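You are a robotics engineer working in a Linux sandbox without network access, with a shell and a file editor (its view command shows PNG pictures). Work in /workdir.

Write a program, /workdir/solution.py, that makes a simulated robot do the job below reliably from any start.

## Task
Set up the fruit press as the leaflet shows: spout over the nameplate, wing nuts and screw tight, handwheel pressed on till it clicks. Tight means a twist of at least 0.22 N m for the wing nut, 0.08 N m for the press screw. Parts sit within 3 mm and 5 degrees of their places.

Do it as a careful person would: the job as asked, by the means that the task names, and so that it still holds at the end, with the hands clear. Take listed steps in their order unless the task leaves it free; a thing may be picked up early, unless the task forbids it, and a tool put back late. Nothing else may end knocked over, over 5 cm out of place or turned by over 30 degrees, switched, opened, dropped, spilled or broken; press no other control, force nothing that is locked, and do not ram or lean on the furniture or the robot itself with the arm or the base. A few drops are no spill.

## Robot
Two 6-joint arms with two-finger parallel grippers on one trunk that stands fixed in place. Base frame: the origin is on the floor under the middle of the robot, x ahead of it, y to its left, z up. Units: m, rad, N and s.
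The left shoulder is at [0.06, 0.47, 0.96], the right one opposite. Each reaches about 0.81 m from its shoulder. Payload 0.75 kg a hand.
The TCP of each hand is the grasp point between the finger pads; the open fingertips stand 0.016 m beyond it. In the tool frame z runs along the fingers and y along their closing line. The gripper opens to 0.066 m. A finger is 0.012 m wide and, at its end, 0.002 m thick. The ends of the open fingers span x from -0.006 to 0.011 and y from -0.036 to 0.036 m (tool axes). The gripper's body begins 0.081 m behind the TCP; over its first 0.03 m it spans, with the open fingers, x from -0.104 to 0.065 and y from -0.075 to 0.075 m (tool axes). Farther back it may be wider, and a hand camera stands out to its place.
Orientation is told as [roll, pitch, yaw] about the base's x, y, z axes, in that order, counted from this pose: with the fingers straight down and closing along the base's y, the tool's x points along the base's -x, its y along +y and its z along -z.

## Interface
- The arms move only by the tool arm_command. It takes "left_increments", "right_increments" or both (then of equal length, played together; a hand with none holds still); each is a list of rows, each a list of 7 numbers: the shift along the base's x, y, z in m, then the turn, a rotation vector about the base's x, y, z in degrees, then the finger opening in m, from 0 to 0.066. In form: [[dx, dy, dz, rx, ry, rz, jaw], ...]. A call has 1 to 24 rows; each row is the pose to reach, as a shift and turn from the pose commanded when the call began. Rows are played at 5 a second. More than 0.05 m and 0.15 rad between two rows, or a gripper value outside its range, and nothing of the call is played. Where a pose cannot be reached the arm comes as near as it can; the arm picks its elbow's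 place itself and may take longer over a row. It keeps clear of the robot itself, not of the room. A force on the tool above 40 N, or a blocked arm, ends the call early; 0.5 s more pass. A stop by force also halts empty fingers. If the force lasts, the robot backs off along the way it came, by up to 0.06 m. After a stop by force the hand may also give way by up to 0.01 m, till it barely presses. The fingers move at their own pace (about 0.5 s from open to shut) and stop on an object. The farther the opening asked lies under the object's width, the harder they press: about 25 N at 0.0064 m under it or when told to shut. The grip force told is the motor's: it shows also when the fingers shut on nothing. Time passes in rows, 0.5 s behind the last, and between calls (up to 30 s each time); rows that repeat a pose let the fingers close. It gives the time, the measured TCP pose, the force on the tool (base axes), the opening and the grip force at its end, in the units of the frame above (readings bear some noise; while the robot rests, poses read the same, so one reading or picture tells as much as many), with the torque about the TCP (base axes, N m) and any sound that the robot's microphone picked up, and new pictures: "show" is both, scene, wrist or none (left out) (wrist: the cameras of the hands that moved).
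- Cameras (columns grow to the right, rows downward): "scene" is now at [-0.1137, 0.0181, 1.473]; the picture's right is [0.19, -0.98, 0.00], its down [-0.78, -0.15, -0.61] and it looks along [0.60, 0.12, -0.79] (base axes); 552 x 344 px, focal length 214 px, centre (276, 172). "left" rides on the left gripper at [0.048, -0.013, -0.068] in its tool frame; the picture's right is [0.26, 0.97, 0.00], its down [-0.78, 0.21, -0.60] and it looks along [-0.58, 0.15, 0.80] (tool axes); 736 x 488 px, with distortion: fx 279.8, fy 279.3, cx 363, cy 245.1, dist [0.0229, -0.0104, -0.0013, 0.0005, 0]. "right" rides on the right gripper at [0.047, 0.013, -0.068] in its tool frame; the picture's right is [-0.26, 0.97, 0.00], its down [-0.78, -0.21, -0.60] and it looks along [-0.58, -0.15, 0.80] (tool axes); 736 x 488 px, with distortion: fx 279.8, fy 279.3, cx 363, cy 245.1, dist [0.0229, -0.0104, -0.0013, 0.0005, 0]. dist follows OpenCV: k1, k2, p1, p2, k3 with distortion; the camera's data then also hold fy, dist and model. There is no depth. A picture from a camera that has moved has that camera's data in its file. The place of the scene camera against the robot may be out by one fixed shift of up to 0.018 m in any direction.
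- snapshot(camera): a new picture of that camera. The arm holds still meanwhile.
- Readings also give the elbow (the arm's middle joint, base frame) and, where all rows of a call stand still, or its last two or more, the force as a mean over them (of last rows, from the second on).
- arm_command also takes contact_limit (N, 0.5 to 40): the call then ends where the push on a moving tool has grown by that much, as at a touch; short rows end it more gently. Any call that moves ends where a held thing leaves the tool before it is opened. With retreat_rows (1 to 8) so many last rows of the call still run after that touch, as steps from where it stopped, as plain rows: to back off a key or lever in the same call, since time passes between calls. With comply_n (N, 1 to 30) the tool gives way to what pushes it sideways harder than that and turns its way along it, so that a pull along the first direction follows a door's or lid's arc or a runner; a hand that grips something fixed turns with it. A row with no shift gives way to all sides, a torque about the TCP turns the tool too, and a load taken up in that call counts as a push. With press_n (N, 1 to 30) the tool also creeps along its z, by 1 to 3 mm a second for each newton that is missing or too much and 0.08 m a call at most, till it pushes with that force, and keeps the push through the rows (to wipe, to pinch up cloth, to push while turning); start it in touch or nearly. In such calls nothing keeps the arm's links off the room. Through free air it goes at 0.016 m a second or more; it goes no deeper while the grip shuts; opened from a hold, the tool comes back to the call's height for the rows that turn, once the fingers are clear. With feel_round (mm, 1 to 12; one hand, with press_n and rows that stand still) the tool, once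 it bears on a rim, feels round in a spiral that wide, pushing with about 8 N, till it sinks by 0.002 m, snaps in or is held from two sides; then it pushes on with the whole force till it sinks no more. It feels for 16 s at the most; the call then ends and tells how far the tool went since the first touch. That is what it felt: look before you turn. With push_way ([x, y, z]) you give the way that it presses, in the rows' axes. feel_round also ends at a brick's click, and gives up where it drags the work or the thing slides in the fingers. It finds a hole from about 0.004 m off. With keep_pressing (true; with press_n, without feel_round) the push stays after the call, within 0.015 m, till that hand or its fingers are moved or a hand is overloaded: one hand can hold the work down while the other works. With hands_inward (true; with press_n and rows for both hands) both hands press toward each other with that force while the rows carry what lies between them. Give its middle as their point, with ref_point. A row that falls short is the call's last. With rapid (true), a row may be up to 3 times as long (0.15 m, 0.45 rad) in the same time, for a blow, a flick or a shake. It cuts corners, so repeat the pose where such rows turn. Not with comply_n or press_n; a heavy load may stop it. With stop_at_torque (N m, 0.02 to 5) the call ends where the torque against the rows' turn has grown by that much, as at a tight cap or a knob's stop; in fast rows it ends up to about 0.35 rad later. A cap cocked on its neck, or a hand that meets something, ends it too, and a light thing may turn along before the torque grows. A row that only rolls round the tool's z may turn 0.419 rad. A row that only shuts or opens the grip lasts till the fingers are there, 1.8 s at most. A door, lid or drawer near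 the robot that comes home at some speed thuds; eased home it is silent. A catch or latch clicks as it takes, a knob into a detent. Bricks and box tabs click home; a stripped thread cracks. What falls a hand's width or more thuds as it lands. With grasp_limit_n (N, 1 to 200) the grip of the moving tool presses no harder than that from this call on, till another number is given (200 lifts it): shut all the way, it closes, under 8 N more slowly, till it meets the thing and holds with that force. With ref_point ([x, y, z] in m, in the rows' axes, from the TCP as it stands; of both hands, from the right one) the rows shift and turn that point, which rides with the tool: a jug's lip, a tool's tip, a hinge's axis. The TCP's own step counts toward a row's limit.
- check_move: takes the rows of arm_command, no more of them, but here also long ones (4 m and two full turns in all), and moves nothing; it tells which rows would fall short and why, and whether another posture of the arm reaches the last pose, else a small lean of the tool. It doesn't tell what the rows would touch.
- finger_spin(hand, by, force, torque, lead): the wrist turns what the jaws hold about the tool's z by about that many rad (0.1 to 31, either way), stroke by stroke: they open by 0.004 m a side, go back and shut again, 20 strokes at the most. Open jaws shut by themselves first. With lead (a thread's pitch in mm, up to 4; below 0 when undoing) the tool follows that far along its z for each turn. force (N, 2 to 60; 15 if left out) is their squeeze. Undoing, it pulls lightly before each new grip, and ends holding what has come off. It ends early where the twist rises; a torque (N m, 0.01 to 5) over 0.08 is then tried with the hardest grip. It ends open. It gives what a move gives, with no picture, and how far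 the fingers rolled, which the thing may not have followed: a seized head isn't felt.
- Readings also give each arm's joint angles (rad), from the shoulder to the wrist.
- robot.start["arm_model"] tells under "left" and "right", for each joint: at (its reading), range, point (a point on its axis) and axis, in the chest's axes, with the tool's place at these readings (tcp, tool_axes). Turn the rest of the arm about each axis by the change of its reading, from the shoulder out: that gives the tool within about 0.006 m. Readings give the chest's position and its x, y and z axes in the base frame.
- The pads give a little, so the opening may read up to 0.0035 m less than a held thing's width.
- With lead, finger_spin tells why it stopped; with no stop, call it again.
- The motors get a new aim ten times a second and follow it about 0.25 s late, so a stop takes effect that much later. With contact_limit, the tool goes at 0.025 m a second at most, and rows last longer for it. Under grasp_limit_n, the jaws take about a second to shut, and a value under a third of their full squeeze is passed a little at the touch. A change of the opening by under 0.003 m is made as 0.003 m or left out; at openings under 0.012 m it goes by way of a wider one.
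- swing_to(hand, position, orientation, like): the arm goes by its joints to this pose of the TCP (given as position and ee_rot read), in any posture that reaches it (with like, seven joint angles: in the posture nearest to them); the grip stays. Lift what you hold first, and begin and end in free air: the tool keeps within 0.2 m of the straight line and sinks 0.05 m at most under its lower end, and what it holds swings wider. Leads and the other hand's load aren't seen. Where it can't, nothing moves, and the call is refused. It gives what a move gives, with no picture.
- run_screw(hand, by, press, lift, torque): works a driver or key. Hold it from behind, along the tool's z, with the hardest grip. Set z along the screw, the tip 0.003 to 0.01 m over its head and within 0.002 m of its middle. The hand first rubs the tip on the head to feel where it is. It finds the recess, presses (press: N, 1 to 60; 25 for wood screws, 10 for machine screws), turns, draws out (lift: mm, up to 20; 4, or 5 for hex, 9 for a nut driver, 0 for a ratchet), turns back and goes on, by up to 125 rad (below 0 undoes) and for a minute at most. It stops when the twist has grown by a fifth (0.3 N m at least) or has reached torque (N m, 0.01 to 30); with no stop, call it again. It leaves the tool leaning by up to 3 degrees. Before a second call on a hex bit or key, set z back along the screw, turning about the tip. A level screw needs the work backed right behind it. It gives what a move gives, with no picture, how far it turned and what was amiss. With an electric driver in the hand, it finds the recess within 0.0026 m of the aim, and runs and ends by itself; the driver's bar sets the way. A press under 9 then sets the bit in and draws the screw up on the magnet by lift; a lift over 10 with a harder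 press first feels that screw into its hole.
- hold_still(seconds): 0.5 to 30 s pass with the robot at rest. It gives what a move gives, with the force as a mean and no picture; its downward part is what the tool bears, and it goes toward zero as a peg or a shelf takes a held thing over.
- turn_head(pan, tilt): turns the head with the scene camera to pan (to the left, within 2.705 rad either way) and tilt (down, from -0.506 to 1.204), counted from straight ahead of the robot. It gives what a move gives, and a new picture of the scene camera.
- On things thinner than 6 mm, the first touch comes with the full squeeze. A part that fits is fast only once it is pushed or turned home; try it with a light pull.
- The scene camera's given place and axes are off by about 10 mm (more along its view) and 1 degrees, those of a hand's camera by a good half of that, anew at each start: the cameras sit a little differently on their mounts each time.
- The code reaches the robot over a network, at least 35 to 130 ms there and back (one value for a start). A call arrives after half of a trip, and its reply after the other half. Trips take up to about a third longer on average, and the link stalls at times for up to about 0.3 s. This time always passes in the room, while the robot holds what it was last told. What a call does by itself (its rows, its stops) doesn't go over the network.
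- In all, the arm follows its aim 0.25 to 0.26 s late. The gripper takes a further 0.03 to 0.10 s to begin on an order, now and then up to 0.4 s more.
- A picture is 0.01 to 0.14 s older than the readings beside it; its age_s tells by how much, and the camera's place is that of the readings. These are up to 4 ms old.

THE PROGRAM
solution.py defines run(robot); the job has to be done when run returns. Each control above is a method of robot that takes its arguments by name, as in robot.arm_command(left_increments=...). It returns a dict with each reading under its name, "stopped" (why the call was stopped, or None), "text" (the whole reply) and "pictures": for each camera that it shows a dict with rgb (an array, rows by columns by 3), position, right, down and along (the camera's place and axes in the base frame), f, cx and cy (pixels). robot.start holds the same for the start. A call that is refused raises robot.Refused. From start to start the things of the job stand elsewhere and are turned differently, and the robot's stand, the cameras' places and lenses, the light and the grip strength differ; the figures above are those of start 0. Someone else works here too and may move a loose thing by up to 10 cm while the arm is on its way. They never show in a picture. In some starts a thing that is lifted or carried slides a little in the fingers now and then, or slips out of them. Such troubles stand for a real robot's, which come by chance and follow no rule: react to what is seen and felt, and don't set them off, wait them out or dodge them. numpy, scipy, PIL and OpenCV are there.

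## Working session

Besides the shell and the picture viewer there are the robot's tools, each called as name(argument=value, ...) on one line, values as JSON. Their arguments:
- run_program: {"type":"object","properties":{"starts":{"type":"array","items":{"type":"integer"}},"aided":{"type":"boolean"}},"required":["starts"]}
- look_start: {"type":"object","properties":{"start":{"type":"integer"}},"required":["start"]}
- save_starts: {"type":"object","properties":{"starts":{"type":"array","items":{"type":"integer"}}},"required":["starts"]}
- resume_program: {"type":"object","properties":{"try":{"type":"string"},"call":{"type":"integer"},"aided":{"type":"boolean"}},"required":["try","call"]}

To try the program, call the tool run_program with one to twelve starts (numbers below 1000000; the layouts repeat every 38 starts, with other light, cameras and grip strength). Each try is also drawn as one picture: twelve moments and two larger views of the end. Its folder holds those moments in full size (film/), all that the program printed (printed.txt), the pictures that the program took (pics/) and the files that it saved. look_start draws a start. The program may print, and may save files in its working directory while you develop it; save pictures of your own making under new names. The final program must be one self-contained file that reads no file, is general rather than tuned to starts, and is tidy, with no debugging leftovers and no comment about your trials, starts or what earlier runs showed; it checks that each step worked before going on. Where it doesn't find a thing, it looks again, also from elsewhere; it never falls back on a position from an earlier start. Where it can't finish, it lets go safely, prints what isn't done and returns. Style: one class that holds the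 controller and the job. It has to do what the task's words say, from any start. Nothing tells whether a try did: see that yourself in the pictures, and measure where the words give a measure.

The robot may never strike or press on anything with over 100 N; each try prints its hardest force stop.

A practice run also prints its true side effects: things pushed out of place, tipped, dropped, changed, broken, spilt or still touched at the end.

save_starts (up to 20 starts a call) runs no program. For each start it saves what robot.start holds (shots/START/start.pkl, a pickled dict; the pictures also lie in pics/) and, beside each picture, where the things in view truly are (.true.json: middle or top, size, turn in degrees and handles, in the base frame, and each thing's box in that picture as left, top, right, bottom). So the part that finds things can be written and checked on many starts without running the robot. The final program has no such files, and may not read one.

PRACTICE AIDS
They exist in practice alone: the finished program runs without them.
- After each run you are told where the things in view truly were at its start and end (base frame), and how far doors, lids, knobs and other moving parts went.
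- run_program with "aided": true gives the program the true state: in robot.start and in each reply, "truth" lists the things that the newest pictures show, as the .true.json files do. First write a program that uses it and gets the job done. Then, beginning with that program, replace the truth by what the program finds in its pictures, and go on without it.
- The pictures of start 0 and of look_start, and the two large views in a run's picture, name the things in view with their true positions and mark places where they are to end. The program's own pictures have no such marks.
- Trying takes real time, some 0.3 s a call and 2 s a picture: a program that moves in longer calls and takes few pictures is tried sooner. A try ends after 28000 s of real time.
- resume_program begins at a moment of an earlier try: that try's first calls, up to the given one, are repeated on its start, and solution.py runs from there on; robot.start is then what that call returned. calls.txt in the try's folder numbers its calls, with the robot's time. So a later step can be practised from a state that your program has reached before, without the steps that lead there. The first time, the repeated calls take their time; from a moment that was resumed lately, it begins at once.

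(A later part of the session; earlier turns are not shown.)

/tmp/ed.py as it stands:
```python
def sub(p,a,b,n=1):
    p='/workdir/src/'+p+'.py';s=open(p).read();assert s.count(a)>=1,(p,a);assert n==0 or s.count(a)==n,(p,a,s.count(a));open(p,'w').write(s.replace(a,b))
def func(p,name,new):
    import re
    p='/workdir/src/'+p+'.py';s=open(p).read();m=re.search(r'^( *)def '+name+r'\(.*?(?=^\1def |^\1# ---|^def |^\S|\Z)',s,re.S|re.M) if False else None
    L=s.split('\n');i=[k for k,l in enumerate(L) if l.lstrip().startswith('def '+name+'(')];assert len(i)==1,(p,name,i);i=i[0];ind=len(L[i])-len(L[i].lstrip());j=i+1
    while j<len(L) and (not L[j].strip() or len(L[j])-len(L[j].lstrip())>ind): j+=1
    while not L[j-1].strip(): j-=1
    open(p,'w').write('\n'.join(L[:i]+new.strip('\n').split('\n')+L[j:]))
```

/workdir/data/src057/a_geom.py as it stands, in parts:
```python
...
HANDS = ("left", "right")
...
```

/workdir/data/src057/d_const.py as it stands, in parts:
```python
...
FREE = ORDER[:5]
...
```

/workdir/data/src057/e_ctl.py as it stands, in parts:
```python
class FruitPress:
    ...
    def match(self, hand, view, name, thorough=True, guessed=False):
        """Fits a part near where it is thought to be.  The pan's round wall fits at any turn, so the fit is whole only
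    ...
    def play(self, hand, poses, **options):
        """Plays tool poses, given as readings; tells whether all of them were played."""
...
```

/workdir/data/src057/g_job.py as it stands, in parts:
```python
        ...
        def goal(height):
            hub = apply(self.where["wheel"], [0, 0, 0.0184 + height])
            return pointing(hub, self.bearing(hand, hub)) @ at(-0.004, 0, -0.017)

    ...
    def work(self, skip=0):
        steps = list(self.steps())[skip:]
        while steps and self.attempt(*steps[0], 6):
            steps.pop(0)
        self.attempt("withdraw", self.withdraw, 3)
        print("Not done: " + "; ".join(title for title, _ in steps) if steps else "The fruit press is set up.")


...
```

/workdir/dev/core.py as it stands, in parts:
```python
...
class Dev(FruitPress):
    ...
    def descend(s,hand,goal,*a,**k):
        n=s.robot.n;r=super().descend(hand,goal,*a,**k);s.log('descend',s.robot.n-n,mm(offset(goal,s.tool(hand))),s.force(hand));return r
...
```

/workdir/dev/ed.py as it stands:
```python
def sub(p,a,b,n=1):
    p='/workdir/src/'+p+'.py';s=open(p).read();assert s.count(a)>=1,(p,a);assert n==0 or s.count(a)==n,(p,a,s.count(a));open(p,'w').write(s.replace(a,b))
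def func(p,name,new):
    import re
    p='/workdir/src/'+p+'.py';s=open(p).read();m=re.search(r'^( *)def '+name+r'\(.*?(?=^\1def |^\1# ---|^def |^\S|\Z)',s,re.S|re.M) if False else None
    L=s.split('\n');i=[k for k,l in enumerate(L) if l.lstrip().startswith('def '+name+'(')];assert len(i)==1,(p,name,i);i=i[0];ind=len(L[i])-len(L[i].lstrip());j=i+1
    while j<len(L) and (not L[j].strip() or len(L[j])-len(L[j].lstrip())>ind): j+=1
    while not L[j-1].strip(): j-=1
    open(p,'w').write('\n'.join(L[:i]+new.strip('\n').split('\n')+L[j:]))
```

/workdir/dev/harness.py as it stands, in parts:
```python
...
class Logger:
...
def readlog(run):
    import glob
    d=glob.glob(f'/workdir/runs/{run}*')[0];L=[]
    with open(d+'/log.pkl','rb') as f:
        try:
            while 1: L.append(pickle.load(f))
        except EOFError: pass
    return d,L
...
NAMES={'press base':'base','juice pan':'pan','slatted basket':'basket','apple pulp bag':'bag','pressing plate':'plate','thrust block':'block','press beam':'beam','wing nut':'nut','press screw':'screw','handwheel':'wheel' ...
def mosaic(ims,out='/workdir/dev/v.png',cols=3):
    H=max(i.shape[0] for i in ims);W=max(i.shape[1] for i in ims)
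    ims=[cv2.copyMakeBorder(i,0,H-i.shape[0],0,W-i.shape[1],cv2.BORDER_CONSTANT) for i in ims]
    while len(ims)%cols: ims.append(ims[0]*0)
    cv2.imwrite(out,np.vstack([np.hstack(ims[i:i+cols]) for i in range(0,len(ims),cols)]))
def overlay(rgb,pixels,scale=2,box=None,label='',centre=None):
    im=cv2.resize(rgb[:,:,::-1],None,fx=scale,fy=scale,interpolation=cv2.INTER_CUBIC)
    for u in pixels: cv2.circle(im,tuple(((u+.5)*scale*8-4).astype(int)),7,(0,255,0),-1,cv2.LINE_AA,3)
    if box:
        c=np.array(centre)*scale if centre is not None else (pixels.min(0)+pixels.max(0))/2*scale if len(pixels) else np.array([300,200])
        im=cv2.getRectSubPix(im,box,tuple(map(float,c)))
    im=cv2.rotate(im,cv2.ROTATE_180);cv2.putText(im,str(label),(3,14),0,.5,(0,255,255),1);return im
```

View /workdir/dev/v.png

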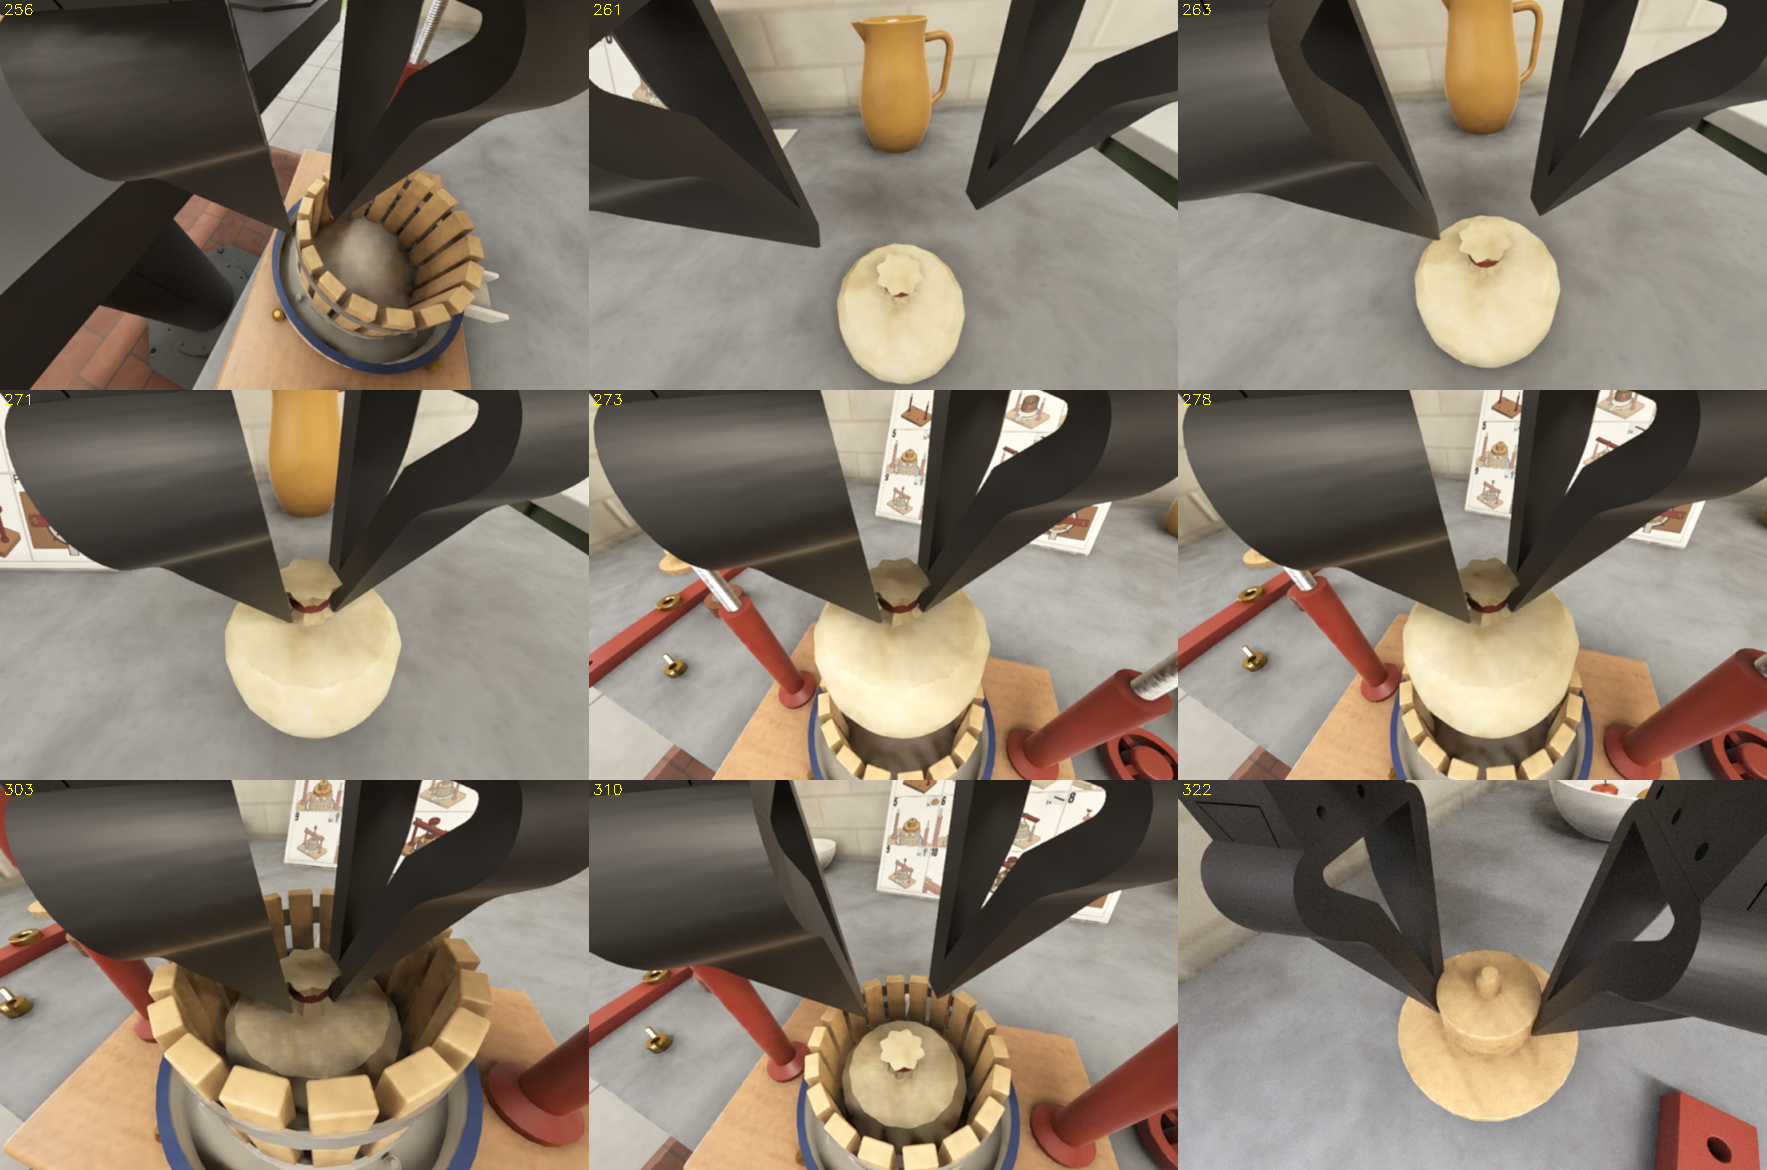

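```bash
cd /workdir; python3 - <<'E'
import sys;sys.path.insert(0,'dev')
from harness import *
import glob
ims=[]
for n in [310,325,328,345,350,365]:
    f=glob.glob(f'runs/057_start1030/pics/{n}_*.png')[0]
    ims.append(overlay(cv2.imread(f)[:,:,::-1],[],1.6,(600,520),n,(345 if n==310 else 385,150)))
mosaic(ims,cols=3)
E
cat > dev/t64.py <<'E'
"the bag's true offset from the base's middle, at each step's end"
from core import *
import re
for d in sorted(glob.glob('/workdir/runs/0[345]*')):
    if not os.path.exists(d+'/state_platep.pkl') or not os.path.exists(d+'/state_bagp.pkl'): continue
    run=d.split('/')[-1];d,L=readlog(run);txt=open(d+'/dev.txt').read()
    marks=[(int(n),t) for n,t in re.findall(r'(\d+) MARK (\w+)',txt)]
    n0=dict((t,n) for n,t in marks)['bagp']
    if n0>=len(L): continue
    out=[];last=None;B=None
    for n in range(n0-1,len(L)):
        T={t['name']:t for t in L[n][2].get('truth') or []}
        if 'press base' in T and 'apple pulp bag' in T:
            v=(np.array(T['apple pulp bag']['centre'][:2])-T['press base']['centre'][:2])*1e3
            if last is None or np.hypot(*(v-last))>1.6: out.append(f"{next((t for m,t in marks if m>=n),'end')}:{v.round().astype(int).tolist()}");last=v
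            seen=n
    if out: print(run,*out,'| last seen',next((t for m,t in marks if m>=seen),'end'),v.round())
E
cd dev; python3 t64.py > /tmp/bags.txt; wc -l /tmp/bags.txt; awk 'gsub(/:/,":")>1' /tmp/bags.txt | cut -c1-200; grep -o "last seen [a-z0-9]*" /tmp/bags.txt | sort | uniq -c
```

```text
72 /tmp/bags.txt
035_start117 bagp:[0, 1] withdraww:[0, -2] | last seen withdraww [ 0. -2.]
038_start165 bagp:[0, -1] nut2t:[-1, -3] | last seen withdraww [-1. -3.]
039_start204 bagp:[1, 1] nut2t:[3, 0] screwt:[2, 2] | last seen withdraww [2. 2.]
040_start228 bagp:[0, 1] nut1t:[2, 0] | last seen withdraww [1. 1.]
041_start253 bagp:[-2, -2] nut1t:[0, -3] | last seen withdraww [-1. -2.]
042_start262 bagp:[-1, 2] nut1t:[0, 0] | last seen withdraww [0. 1.]
042_start283 bagp:[-1, 0] nut1p:[1, -1] | last seen withdraww [ 1. -1.]
042_start289 bagp:[-1, 0] nut2t:[1, -1] | last seen withdraww [ 1. -1.]
053_start1022 bagp:[0, 0] platep:[2, 0] | last seen withdraww [2. 0.]
054_start393 bagp:[-1, 0] platep:[1, -2] | last seen withdraww [ 1. -2.]
     72 last seen withdraww
```

View /workdir/dev/v.png

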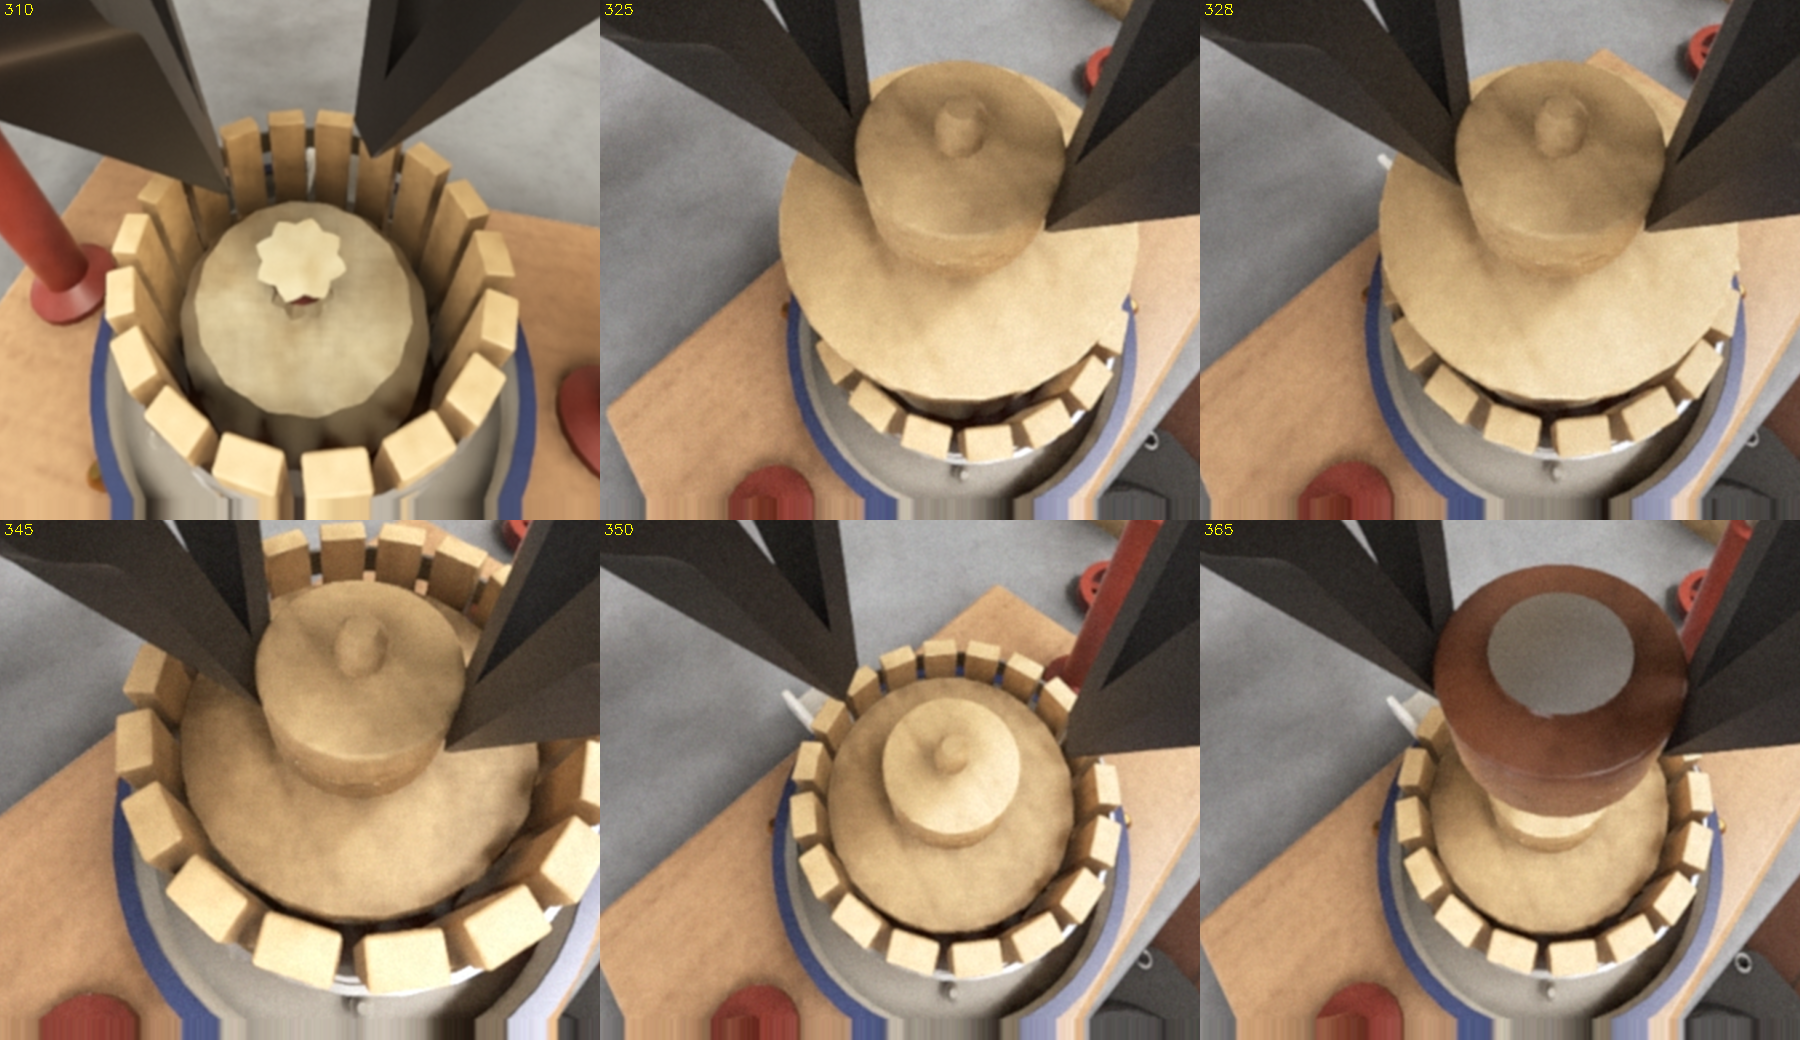

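```bash
cd /workdir; cat > dev/t65.py <<'E'
"plate and bag, call by call, while the plate is put in"
from core import *
import re
for run in sys.argv[1:]:
    d,L=readlog(run);txt=open(d+'/dev.txt').read();m={t:int(n) for n,t in re.findall(r'(\d+) MARK (\w+)',txt)};print(run)
    hand=re.findall(r'PLAN plate (\w+) last',txt)[-1]
    for n in range(m['platep']-26,m['platep']+1):
        r=L[n][2];T={NAMES.get(t['name']):t for t in r.get('truth') or []}
        if 'base' not in T or 'plate' not in T or T['plate']['centre'][2]>.86: continue
        rel=lambda k:((np.array(T[k]['centre'])-[*T['base']['centre'][:2],0])*1e3).round().astype(int).tolist()+[T[k]['tilt']] if k in T else None
        print(' ',n,L[n][0][:4],'plate',rel('plate'),'bag',rel('bag'),'F',r.get(hand+'_force'),r.get(hand+'_position'),r.get(hand+'_gripper_width'))
E
cd dev; python3 t65.py 054_start393 053_start1022; grep -n -A24 "    def lower" ../data/src050/g_job.py; sed -n '/    def lower/,/does not go/p' ../data/sol046.py | head -30
```

```text
054_start393
  266 arm_ plate [-2, 0, 857, 0] bag [-1, 0, 804, 0] F [-0.8, 2.0, 0.5] [0.3698, -0.0783, 0.8686] 0.0406
  267 arm_ plate [-1, -1, 848, 0] bag [-1, 0, 804, 0] F [-0.2, 0.7, 0.8] [0.3701, -0.079, 0.8586] 0.0406
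  268 arm_ plate [-1, 0, 841, 0] bag [-1, 0, 804, 0] F [0.8, -2.1, 0.2] [0.3703, -0.0779, 0.8518] 0.0406
  269 arm_ plate [0, 0, 839, 0] bag [-1, 0, 804, 0] F [-1.3, 2.6, 1.2] [0.3715, -0.0778, 0.8498] 0.0406
  270 arm_ plate [0, 0, 839, 0] bag [-1, 0, 804, 0] F [-2.0, 1.7, 3.9] [0.3717, -0.078, 0.8498] 0.0406
  271 arm_ plate [0, 0, 839, 0] bag [-1, 0, 804, 0] F [-2.5, 2.8, 2.9] [0.3719, -0.0781, 0.8497] 0.0406
  272 arm_ plate [0, 0, 839, 0] bag [-1, 0, 804, 0] F [-1.8, 3.0, 4.7] [0.3719, -0.0781, 0.8497] 0.0406
  273 arm_ plate [0, 0, 839, 0] bag [-1, 0, 804, 0] F [-1.5, 2.4, 4.0] [0.372, -0.0782, 0.8497] 0.0406
  274 arm_ plate [0, 0, 839, 0] bag [-1, 0, 804, 0] F [-2.8, 4.3, 4.8] [0.372, -0.0782, 0.8497] 0.0406
  275 arm_ plate [1, 0, 839, 0] bag [-1, 0, 804, 0] F [-2.6, 4.7, 3.8] [0.3721, -0.0782, 0.8498] 0.0406
  276 arm_ plate [1, 0, 839, 0] bag [-1, 0, 804, 0] F [0.5, 0.5, 6.0] [0.3722, -0.0784, 0.8497] 0.0406
  277 arm_ plate [-2, 2, 840, 2] bag [1, -2, 804, 0] F [-1.7, 4.5, 0.3] [0.3714, -0.0776, 0.8477] 0.0408
  278 snap plate [-2, 2, 840, 2] bag [1, -2, 804, 0] F None None None
  279 arm_ plate [0, 0, 840, 0] bag [1, -2, 804, 0] F [3.9, -8.0, -1.1] [0.3739, -0.0786, 0.8473] 0.0408
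  280 arm_ plate [0, 1, 840, 0] bag [1, -2, 804, 0] F [-1.4, 3.7, -1.2] [0.3739, -0.0781, 0.8476] 0.0408
  281 arm_ plate [0, 1, 839, 0] bag [1, -2, 804, 0] F [-1.9, 4.5, -0.2] [0.3739, -0.0771, 0.8474] 0.0508
  282 arm_ plate [0, 1, 839, 0] bag [1, -2, 804, 0] F [0.7, -0.8, -2.1] [0.3753, -0.0777, 0.8697] 0.0508
  283 arm_ plate [0, 1, 839, 0] bag [1, -2, 804, 0] F [-0.1, -0.5, -1.3] [0.3749, -0.0762, 0.907] 0.0508
  284 snap plate [0, 1, 839, 0] bag [1, -2, 804, 0] F None None None
053_start1022
  277 arm_ plate [161, 469, 763, 0] bag [0, 0, 804, 0] F [-0.3, -0.3, 0.7] [0.5269, 0.4992, 0.7753] 0.0577
  278 arm_ plate [162, 469, 763, 0] bag [0, 0, 804, 0] F [-1.4, 0.4, 3.3] [0.5281, 0.4997, 0.7752] 0.041
  279 arm_ plate [161, 470, 795, 0] bag [0, 0, 804, 0] F [0.4, -1.0, -2.6] [0.5277, 0.5006, 0.8074] 0.041
  280 snap plate [161, 470, 795, 0] bag [0, 0, 804, 0] F None None None
  294 arm_ plate [1, -1, 857, 0] bag [0, 0, 804, 0] F [-0.5, 0.6, 0.3] [0.3635, 0.0282, 0.8725] 0.041
  295 arm_ plate [0, 0, 847, 0] bag [0, 0, 804, 0] F [-0.5, -0.1, 2.1] [0.3624, 0.0284, 0.8621] 0.041
  296 arm_ plate [0, -1, 844, 0] bag [0, 0, 804, 0] F [0.3, -1.5, 0.8] [0.3634, 0.0272, 0.8593] 0.041
  297 arm_ plate [-1, -1, 839, 0] bag [0, 0, 804, 0] F [0.3, -1.2, 5.0] [0.3622, 0.0278, 0.8544] 0.041
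  298 arm_ plate [0, 0, 842, 1] bag [2, 0, 804, 0] F [-0.1, 0.7, 0.7] [0.3634, 0.0275, 0.8528] 0.041
  299 snap plate [0, 0, 842, 1] bag [2, 0, 804, 0] F None None None
  300 arm_ plate [0, 0, 839, 0] bag [2, 0, 804, 0] F [-2.5, 3.5, 0.9] [0.3634, 0.0275, 0.8527] 0.0499
  301 arm_ plate [0, 0, 839, 0] bag [2, 0, 804, 0] F [0.7, -1.2, -1.9] [0.363, 0.029, 0.8754] 0.0499
  302 arm_ plate [0, 0, 839, 0] bag [2, 0, 804, 0] F [1.0, 0.0, -2.3] [0.3636, 0.0277, 0.9108] 0.0499
  303 snap plate [0, 0, 839, 0] bag [2, 0, 804, 0] F None None None
71:    def lower(self, hand, name, turn):
72-        """Lowers the held part into its place, feeling round where it catches, and centres it within its play."""
73-        goal, spec = functools.partial(self.held_over, hand, name, turn), PARTS[name]
74-        for _ in range(3):
75-            self.descend(hand, goal(max(spec.proud, spec.entry - 0.012)), 0.005)
76-            if self.force(hand)[2] < 6 and self.descend(hand, goal(spec.proud + 0.004), 0.01) < 0.003:
77-                self.descend(hand, goal(-0.002), 0.005)
78-            self.look_round(hand, [])
79-            height = offset(self.place_of(name), self.tool(hand) @ self.held[hand].pose)[2]
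80-            if height < spec.proud + 0.003:
81-                for _ in range(8 * (name in FREE)):
82-                    miss = offset(self.tool(hand), goal(min(max(height, 0) + 0.001, spec.proud + 0.003)))
83-                    if np.hypot(*miss[:2]) > 0.0008 or abs(miss[5]) > 0.03:
84-                        self.nudge(hand, miss, CLOSE)
85-                return
86-            self.press(hand, 8, 2, feel_round=4)
87-            self.loosen(0.002)
88-            self.look_round(hand, self.guides(name))
89-        need(False, f"the {name} does not go into its place")
90-
91-    def seated(self, hand, name, proud):
92-        """Looks whether a part sits in its place, at most so proud; in doubt, from other sides too."""
93-        seen, start = False, self.where[name]
94-        for turn in (None, 0.0, 0.7, -0.7):
95-            if turn is not None and not self.look_at(hand, start[:3, 3], 0.2, turn, 0.3):
    def lower(self, hand, name, turn):
        """Lowers the held part into its place, feeling round where it catches, and centres it within its play."""
        goal, spec = functools.partial(self.held_over, hand, name, turn), PARTS[name]
        for _ in range(3):
            self.descend(hand, goal(max(spec.proud, spec.entry - 0.012)), 0.005)
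            if self.force(hand)[2] < 6 and self.descend(hand, goal(spec.proud + 0.004), 0.01) < 0.003:
                self.descend(hand, goal(-0.002), 0.005)
            self.look_round(hand, [])
            height = offset(self.place_of(name), self.tool(hand) @ self.held[hand].pose)[2]
            if height < spec.proud + 0.003:
                for _ in range(8 * (name in FREE)):
                    miss = offset(self.tool(hand), goal(min(max(height, 0) + 0.001, spec.proud + 0.003)))
                    if np.hypot(*miss[:2]) > 0.0008 or abs(miss[5]) > 0.03:
                        self.nudge(hand, miss, CLOSE)
                return
            self.press(hand, 8, 2, feel_round=4)
            self.loosen(0.002)
            self.look_round(hand, self.guides(name))
        need(False, f"the {name} does not go into its place")
```

```bash
cd /workdir; cat > dev/t66.py <<'E'
"jumps of the bag under the plate; believed height at the true touch"
from core import *
import re
H={k:[] for k in FREE}
for d in sorted(glob.glob('/workdir/runs/0[345]*')):
    if not os.path.exists(d+'/state_platep.pkl') or not os.path.exists(d+'/state_bagp.pkl'): continue
    run=d.split('/')[-1];d,L=readlog(run);txt=open(d+'/dev.txt').read()
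    marks=[(int(n),t) for n,t in re.findall(r'(\d+) MARK (\w+)',txt)];M={t:n for n,t in marks}
    if M['bagp']>=len(L): continue
    last=None
    for n in range(M['bagp'],len(L)):
        T={NAMES.get(t['name']):t for t in L[n][2].get('truth') or []}
        if 'bag' in T and 'base' in T:
            v=np.array([T[k]['centre'][:2] for k in('bag','base')])*1e3
            if last is not None and np.hypot(*(v-last[1])[0])>1.9 and np.hypot(*((v-last[1])[0]-(v-last[1])[1]))>1.9: print(run,last[0],n,next((t for m,t in marks if m>=n),'end'),(v-last[1]).round().tolist(),L[n][0],[k for k in L[n][1] if 'incr' not in k],[L[n][2].get(h+'_force') for h in HANDS])
            last=n,v
    if int(run[:3])>=40:
        for k in FREE:
            if k+'p' in M:
                x=[l for l in txt.split('\n') if ' descend ' in l and int(l.split()[0])<=M[k+'p']][-1]
                g=re.match(r'\d+ descend (\d+) \[(.*?)\] \[(.*?)\]',x);H[k].append([int(g[1]),float(g[2].split()[2])-2,float(g[3].split()[2])])
for k in H: print(k,len(H[k]),'calls, believed height, force at percentiles 0,10,50,90,100');print(np.percentile(H[k],[0,10,50,90,100],axis=0).T.round(1))
E
cd dev; python3 t66.py
```

```text
035_start117 578 579 withdraww [[-6.0, 2.0], [-5.0, 4.0]] arm_command [] [[-0.4, 0.2, -2.4], [1.3, -0.1, 0.7]]
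038_start165 640 641 nut2t [[-3.0, -4.0], [-2.0, -2.0]] arm_command ['stop_at_torque'] [[0.4, 0.5, 0.1], [-1.7, -0.5, -0.3]]
039_start204 742 743 screwt [[-6.0, -1.0], [-6.0, -3.0]] arm_command [] [[-0.9, -0.2, -0.2], [-4.8, -5.9, -1.0]]
053_start1022 297 298 platep [[2.0, 0.0], [0.0, 0.0]] arm_command [] [[-0.1, 0.7, 0.7], [0.8, -0.6, 0.1]]
054_start393 276 277 platep [[2.0, -2.0], [0.0, 0.0]] arm_command [] [[-1.7, 4.5, 0.3], [1.3, -0.1, -0.5]]
pan 54 calls, believed height, force at percentiles 0,10,50,90,100
[[ 1.   1.   3.   6.  12. ]
 [-1.3 -1.  -0.4  0.2  0.5]
 [ 3.1  6.3  7.7  9.9 12.4]]
basket 54 calls, believed height, force at percentiles 0,10,50,90,100
[[ 1.   1.   4.   9.  12. ]
 [-1.9 -1.1 -0.2  0.6  0.9]
 [ 6.1  6.3  7.4  9.6 11.3]]
bag 54 calls, believed height, force at percentiles 0,10,50,90,100
[[  0.    2.    4.    6.   11. ]
 [-57.9   0.7   1.3   1.8   2.1]
 [  6.1   6.2   7.6   9.4  10.8]]
plate 54 calls, believed height, force at percentiles 0,10,50,90,100
[[ 1.   2.   4.5 12.4 20. ]
 [-2.9 -1.1 -0.5 -0.2  0. ]
 [ 0.3  6.1  7.3  9.7 12.3]]
block 42 calls, believed height, force at percentiles 0,10,50,90,100
[[ 1.   1.   3.5  7.  12. ]
 [-2.7 -1.4 -0.8 -0.5 -0.2]
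 [ 1.2  6.2  7.4 10.2 13.2]]
```

```bash
cd /workdir; cat > /tmp/e.py <<'E'
import sys;sys.path.insert(0,'/workdir/dev')
from ed import *
sub('g_job','''        """Lowers the held part into its place, feeling round where it catches, and centres it within its play."""
''','''        """Lowers the held part into its place, feeling round where it catches, and centres it within its play.  What
        rests on the bag is not pressed down, since that could squeeze the bag aside."""
''')
sub('g_job','self.descend(hand, goal(-0.002), 0.005)','self.descend(hand, goal(0.0005 if name in ("plate", "block") else -0.002), 0.005)')
sub('g_job','goal(min(max(height, 0) + 0.001, spec.proud + 0.003))','goal(min(max(height, 0) + 0.001, spec.proud + 0.002))')
E
python3 /tmp/e.py; python3 - <<'E'
import sys;sys.path.insert(0,'dev')
from harness import *
import glob,os
ims=[]
for s in range(1024,1036):
    fs=sorted(glob.glob(f'runs/057_start{s}/pics/*.png'),key=lambda f:int(os.path.basename(f).split('_')[0]))
    ims.append(overlay(cv2.imread(fs[-1])[:,:,::-1],[],.6,None,s))
mosaic(ims,cols=4)
E
cat > solution.py <<'E'
import sys; sys.path.insert(0,'/workdir/dev')
from core import *
class Short(Dev):
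    def steps(s):
        for title,action in super().steps():
            yield title,action
            if title.endswith('block') and title.startswith('put'): return
def run(robot):
    Short(Logger(robot)).work()
E
```

```text
(no output)
```

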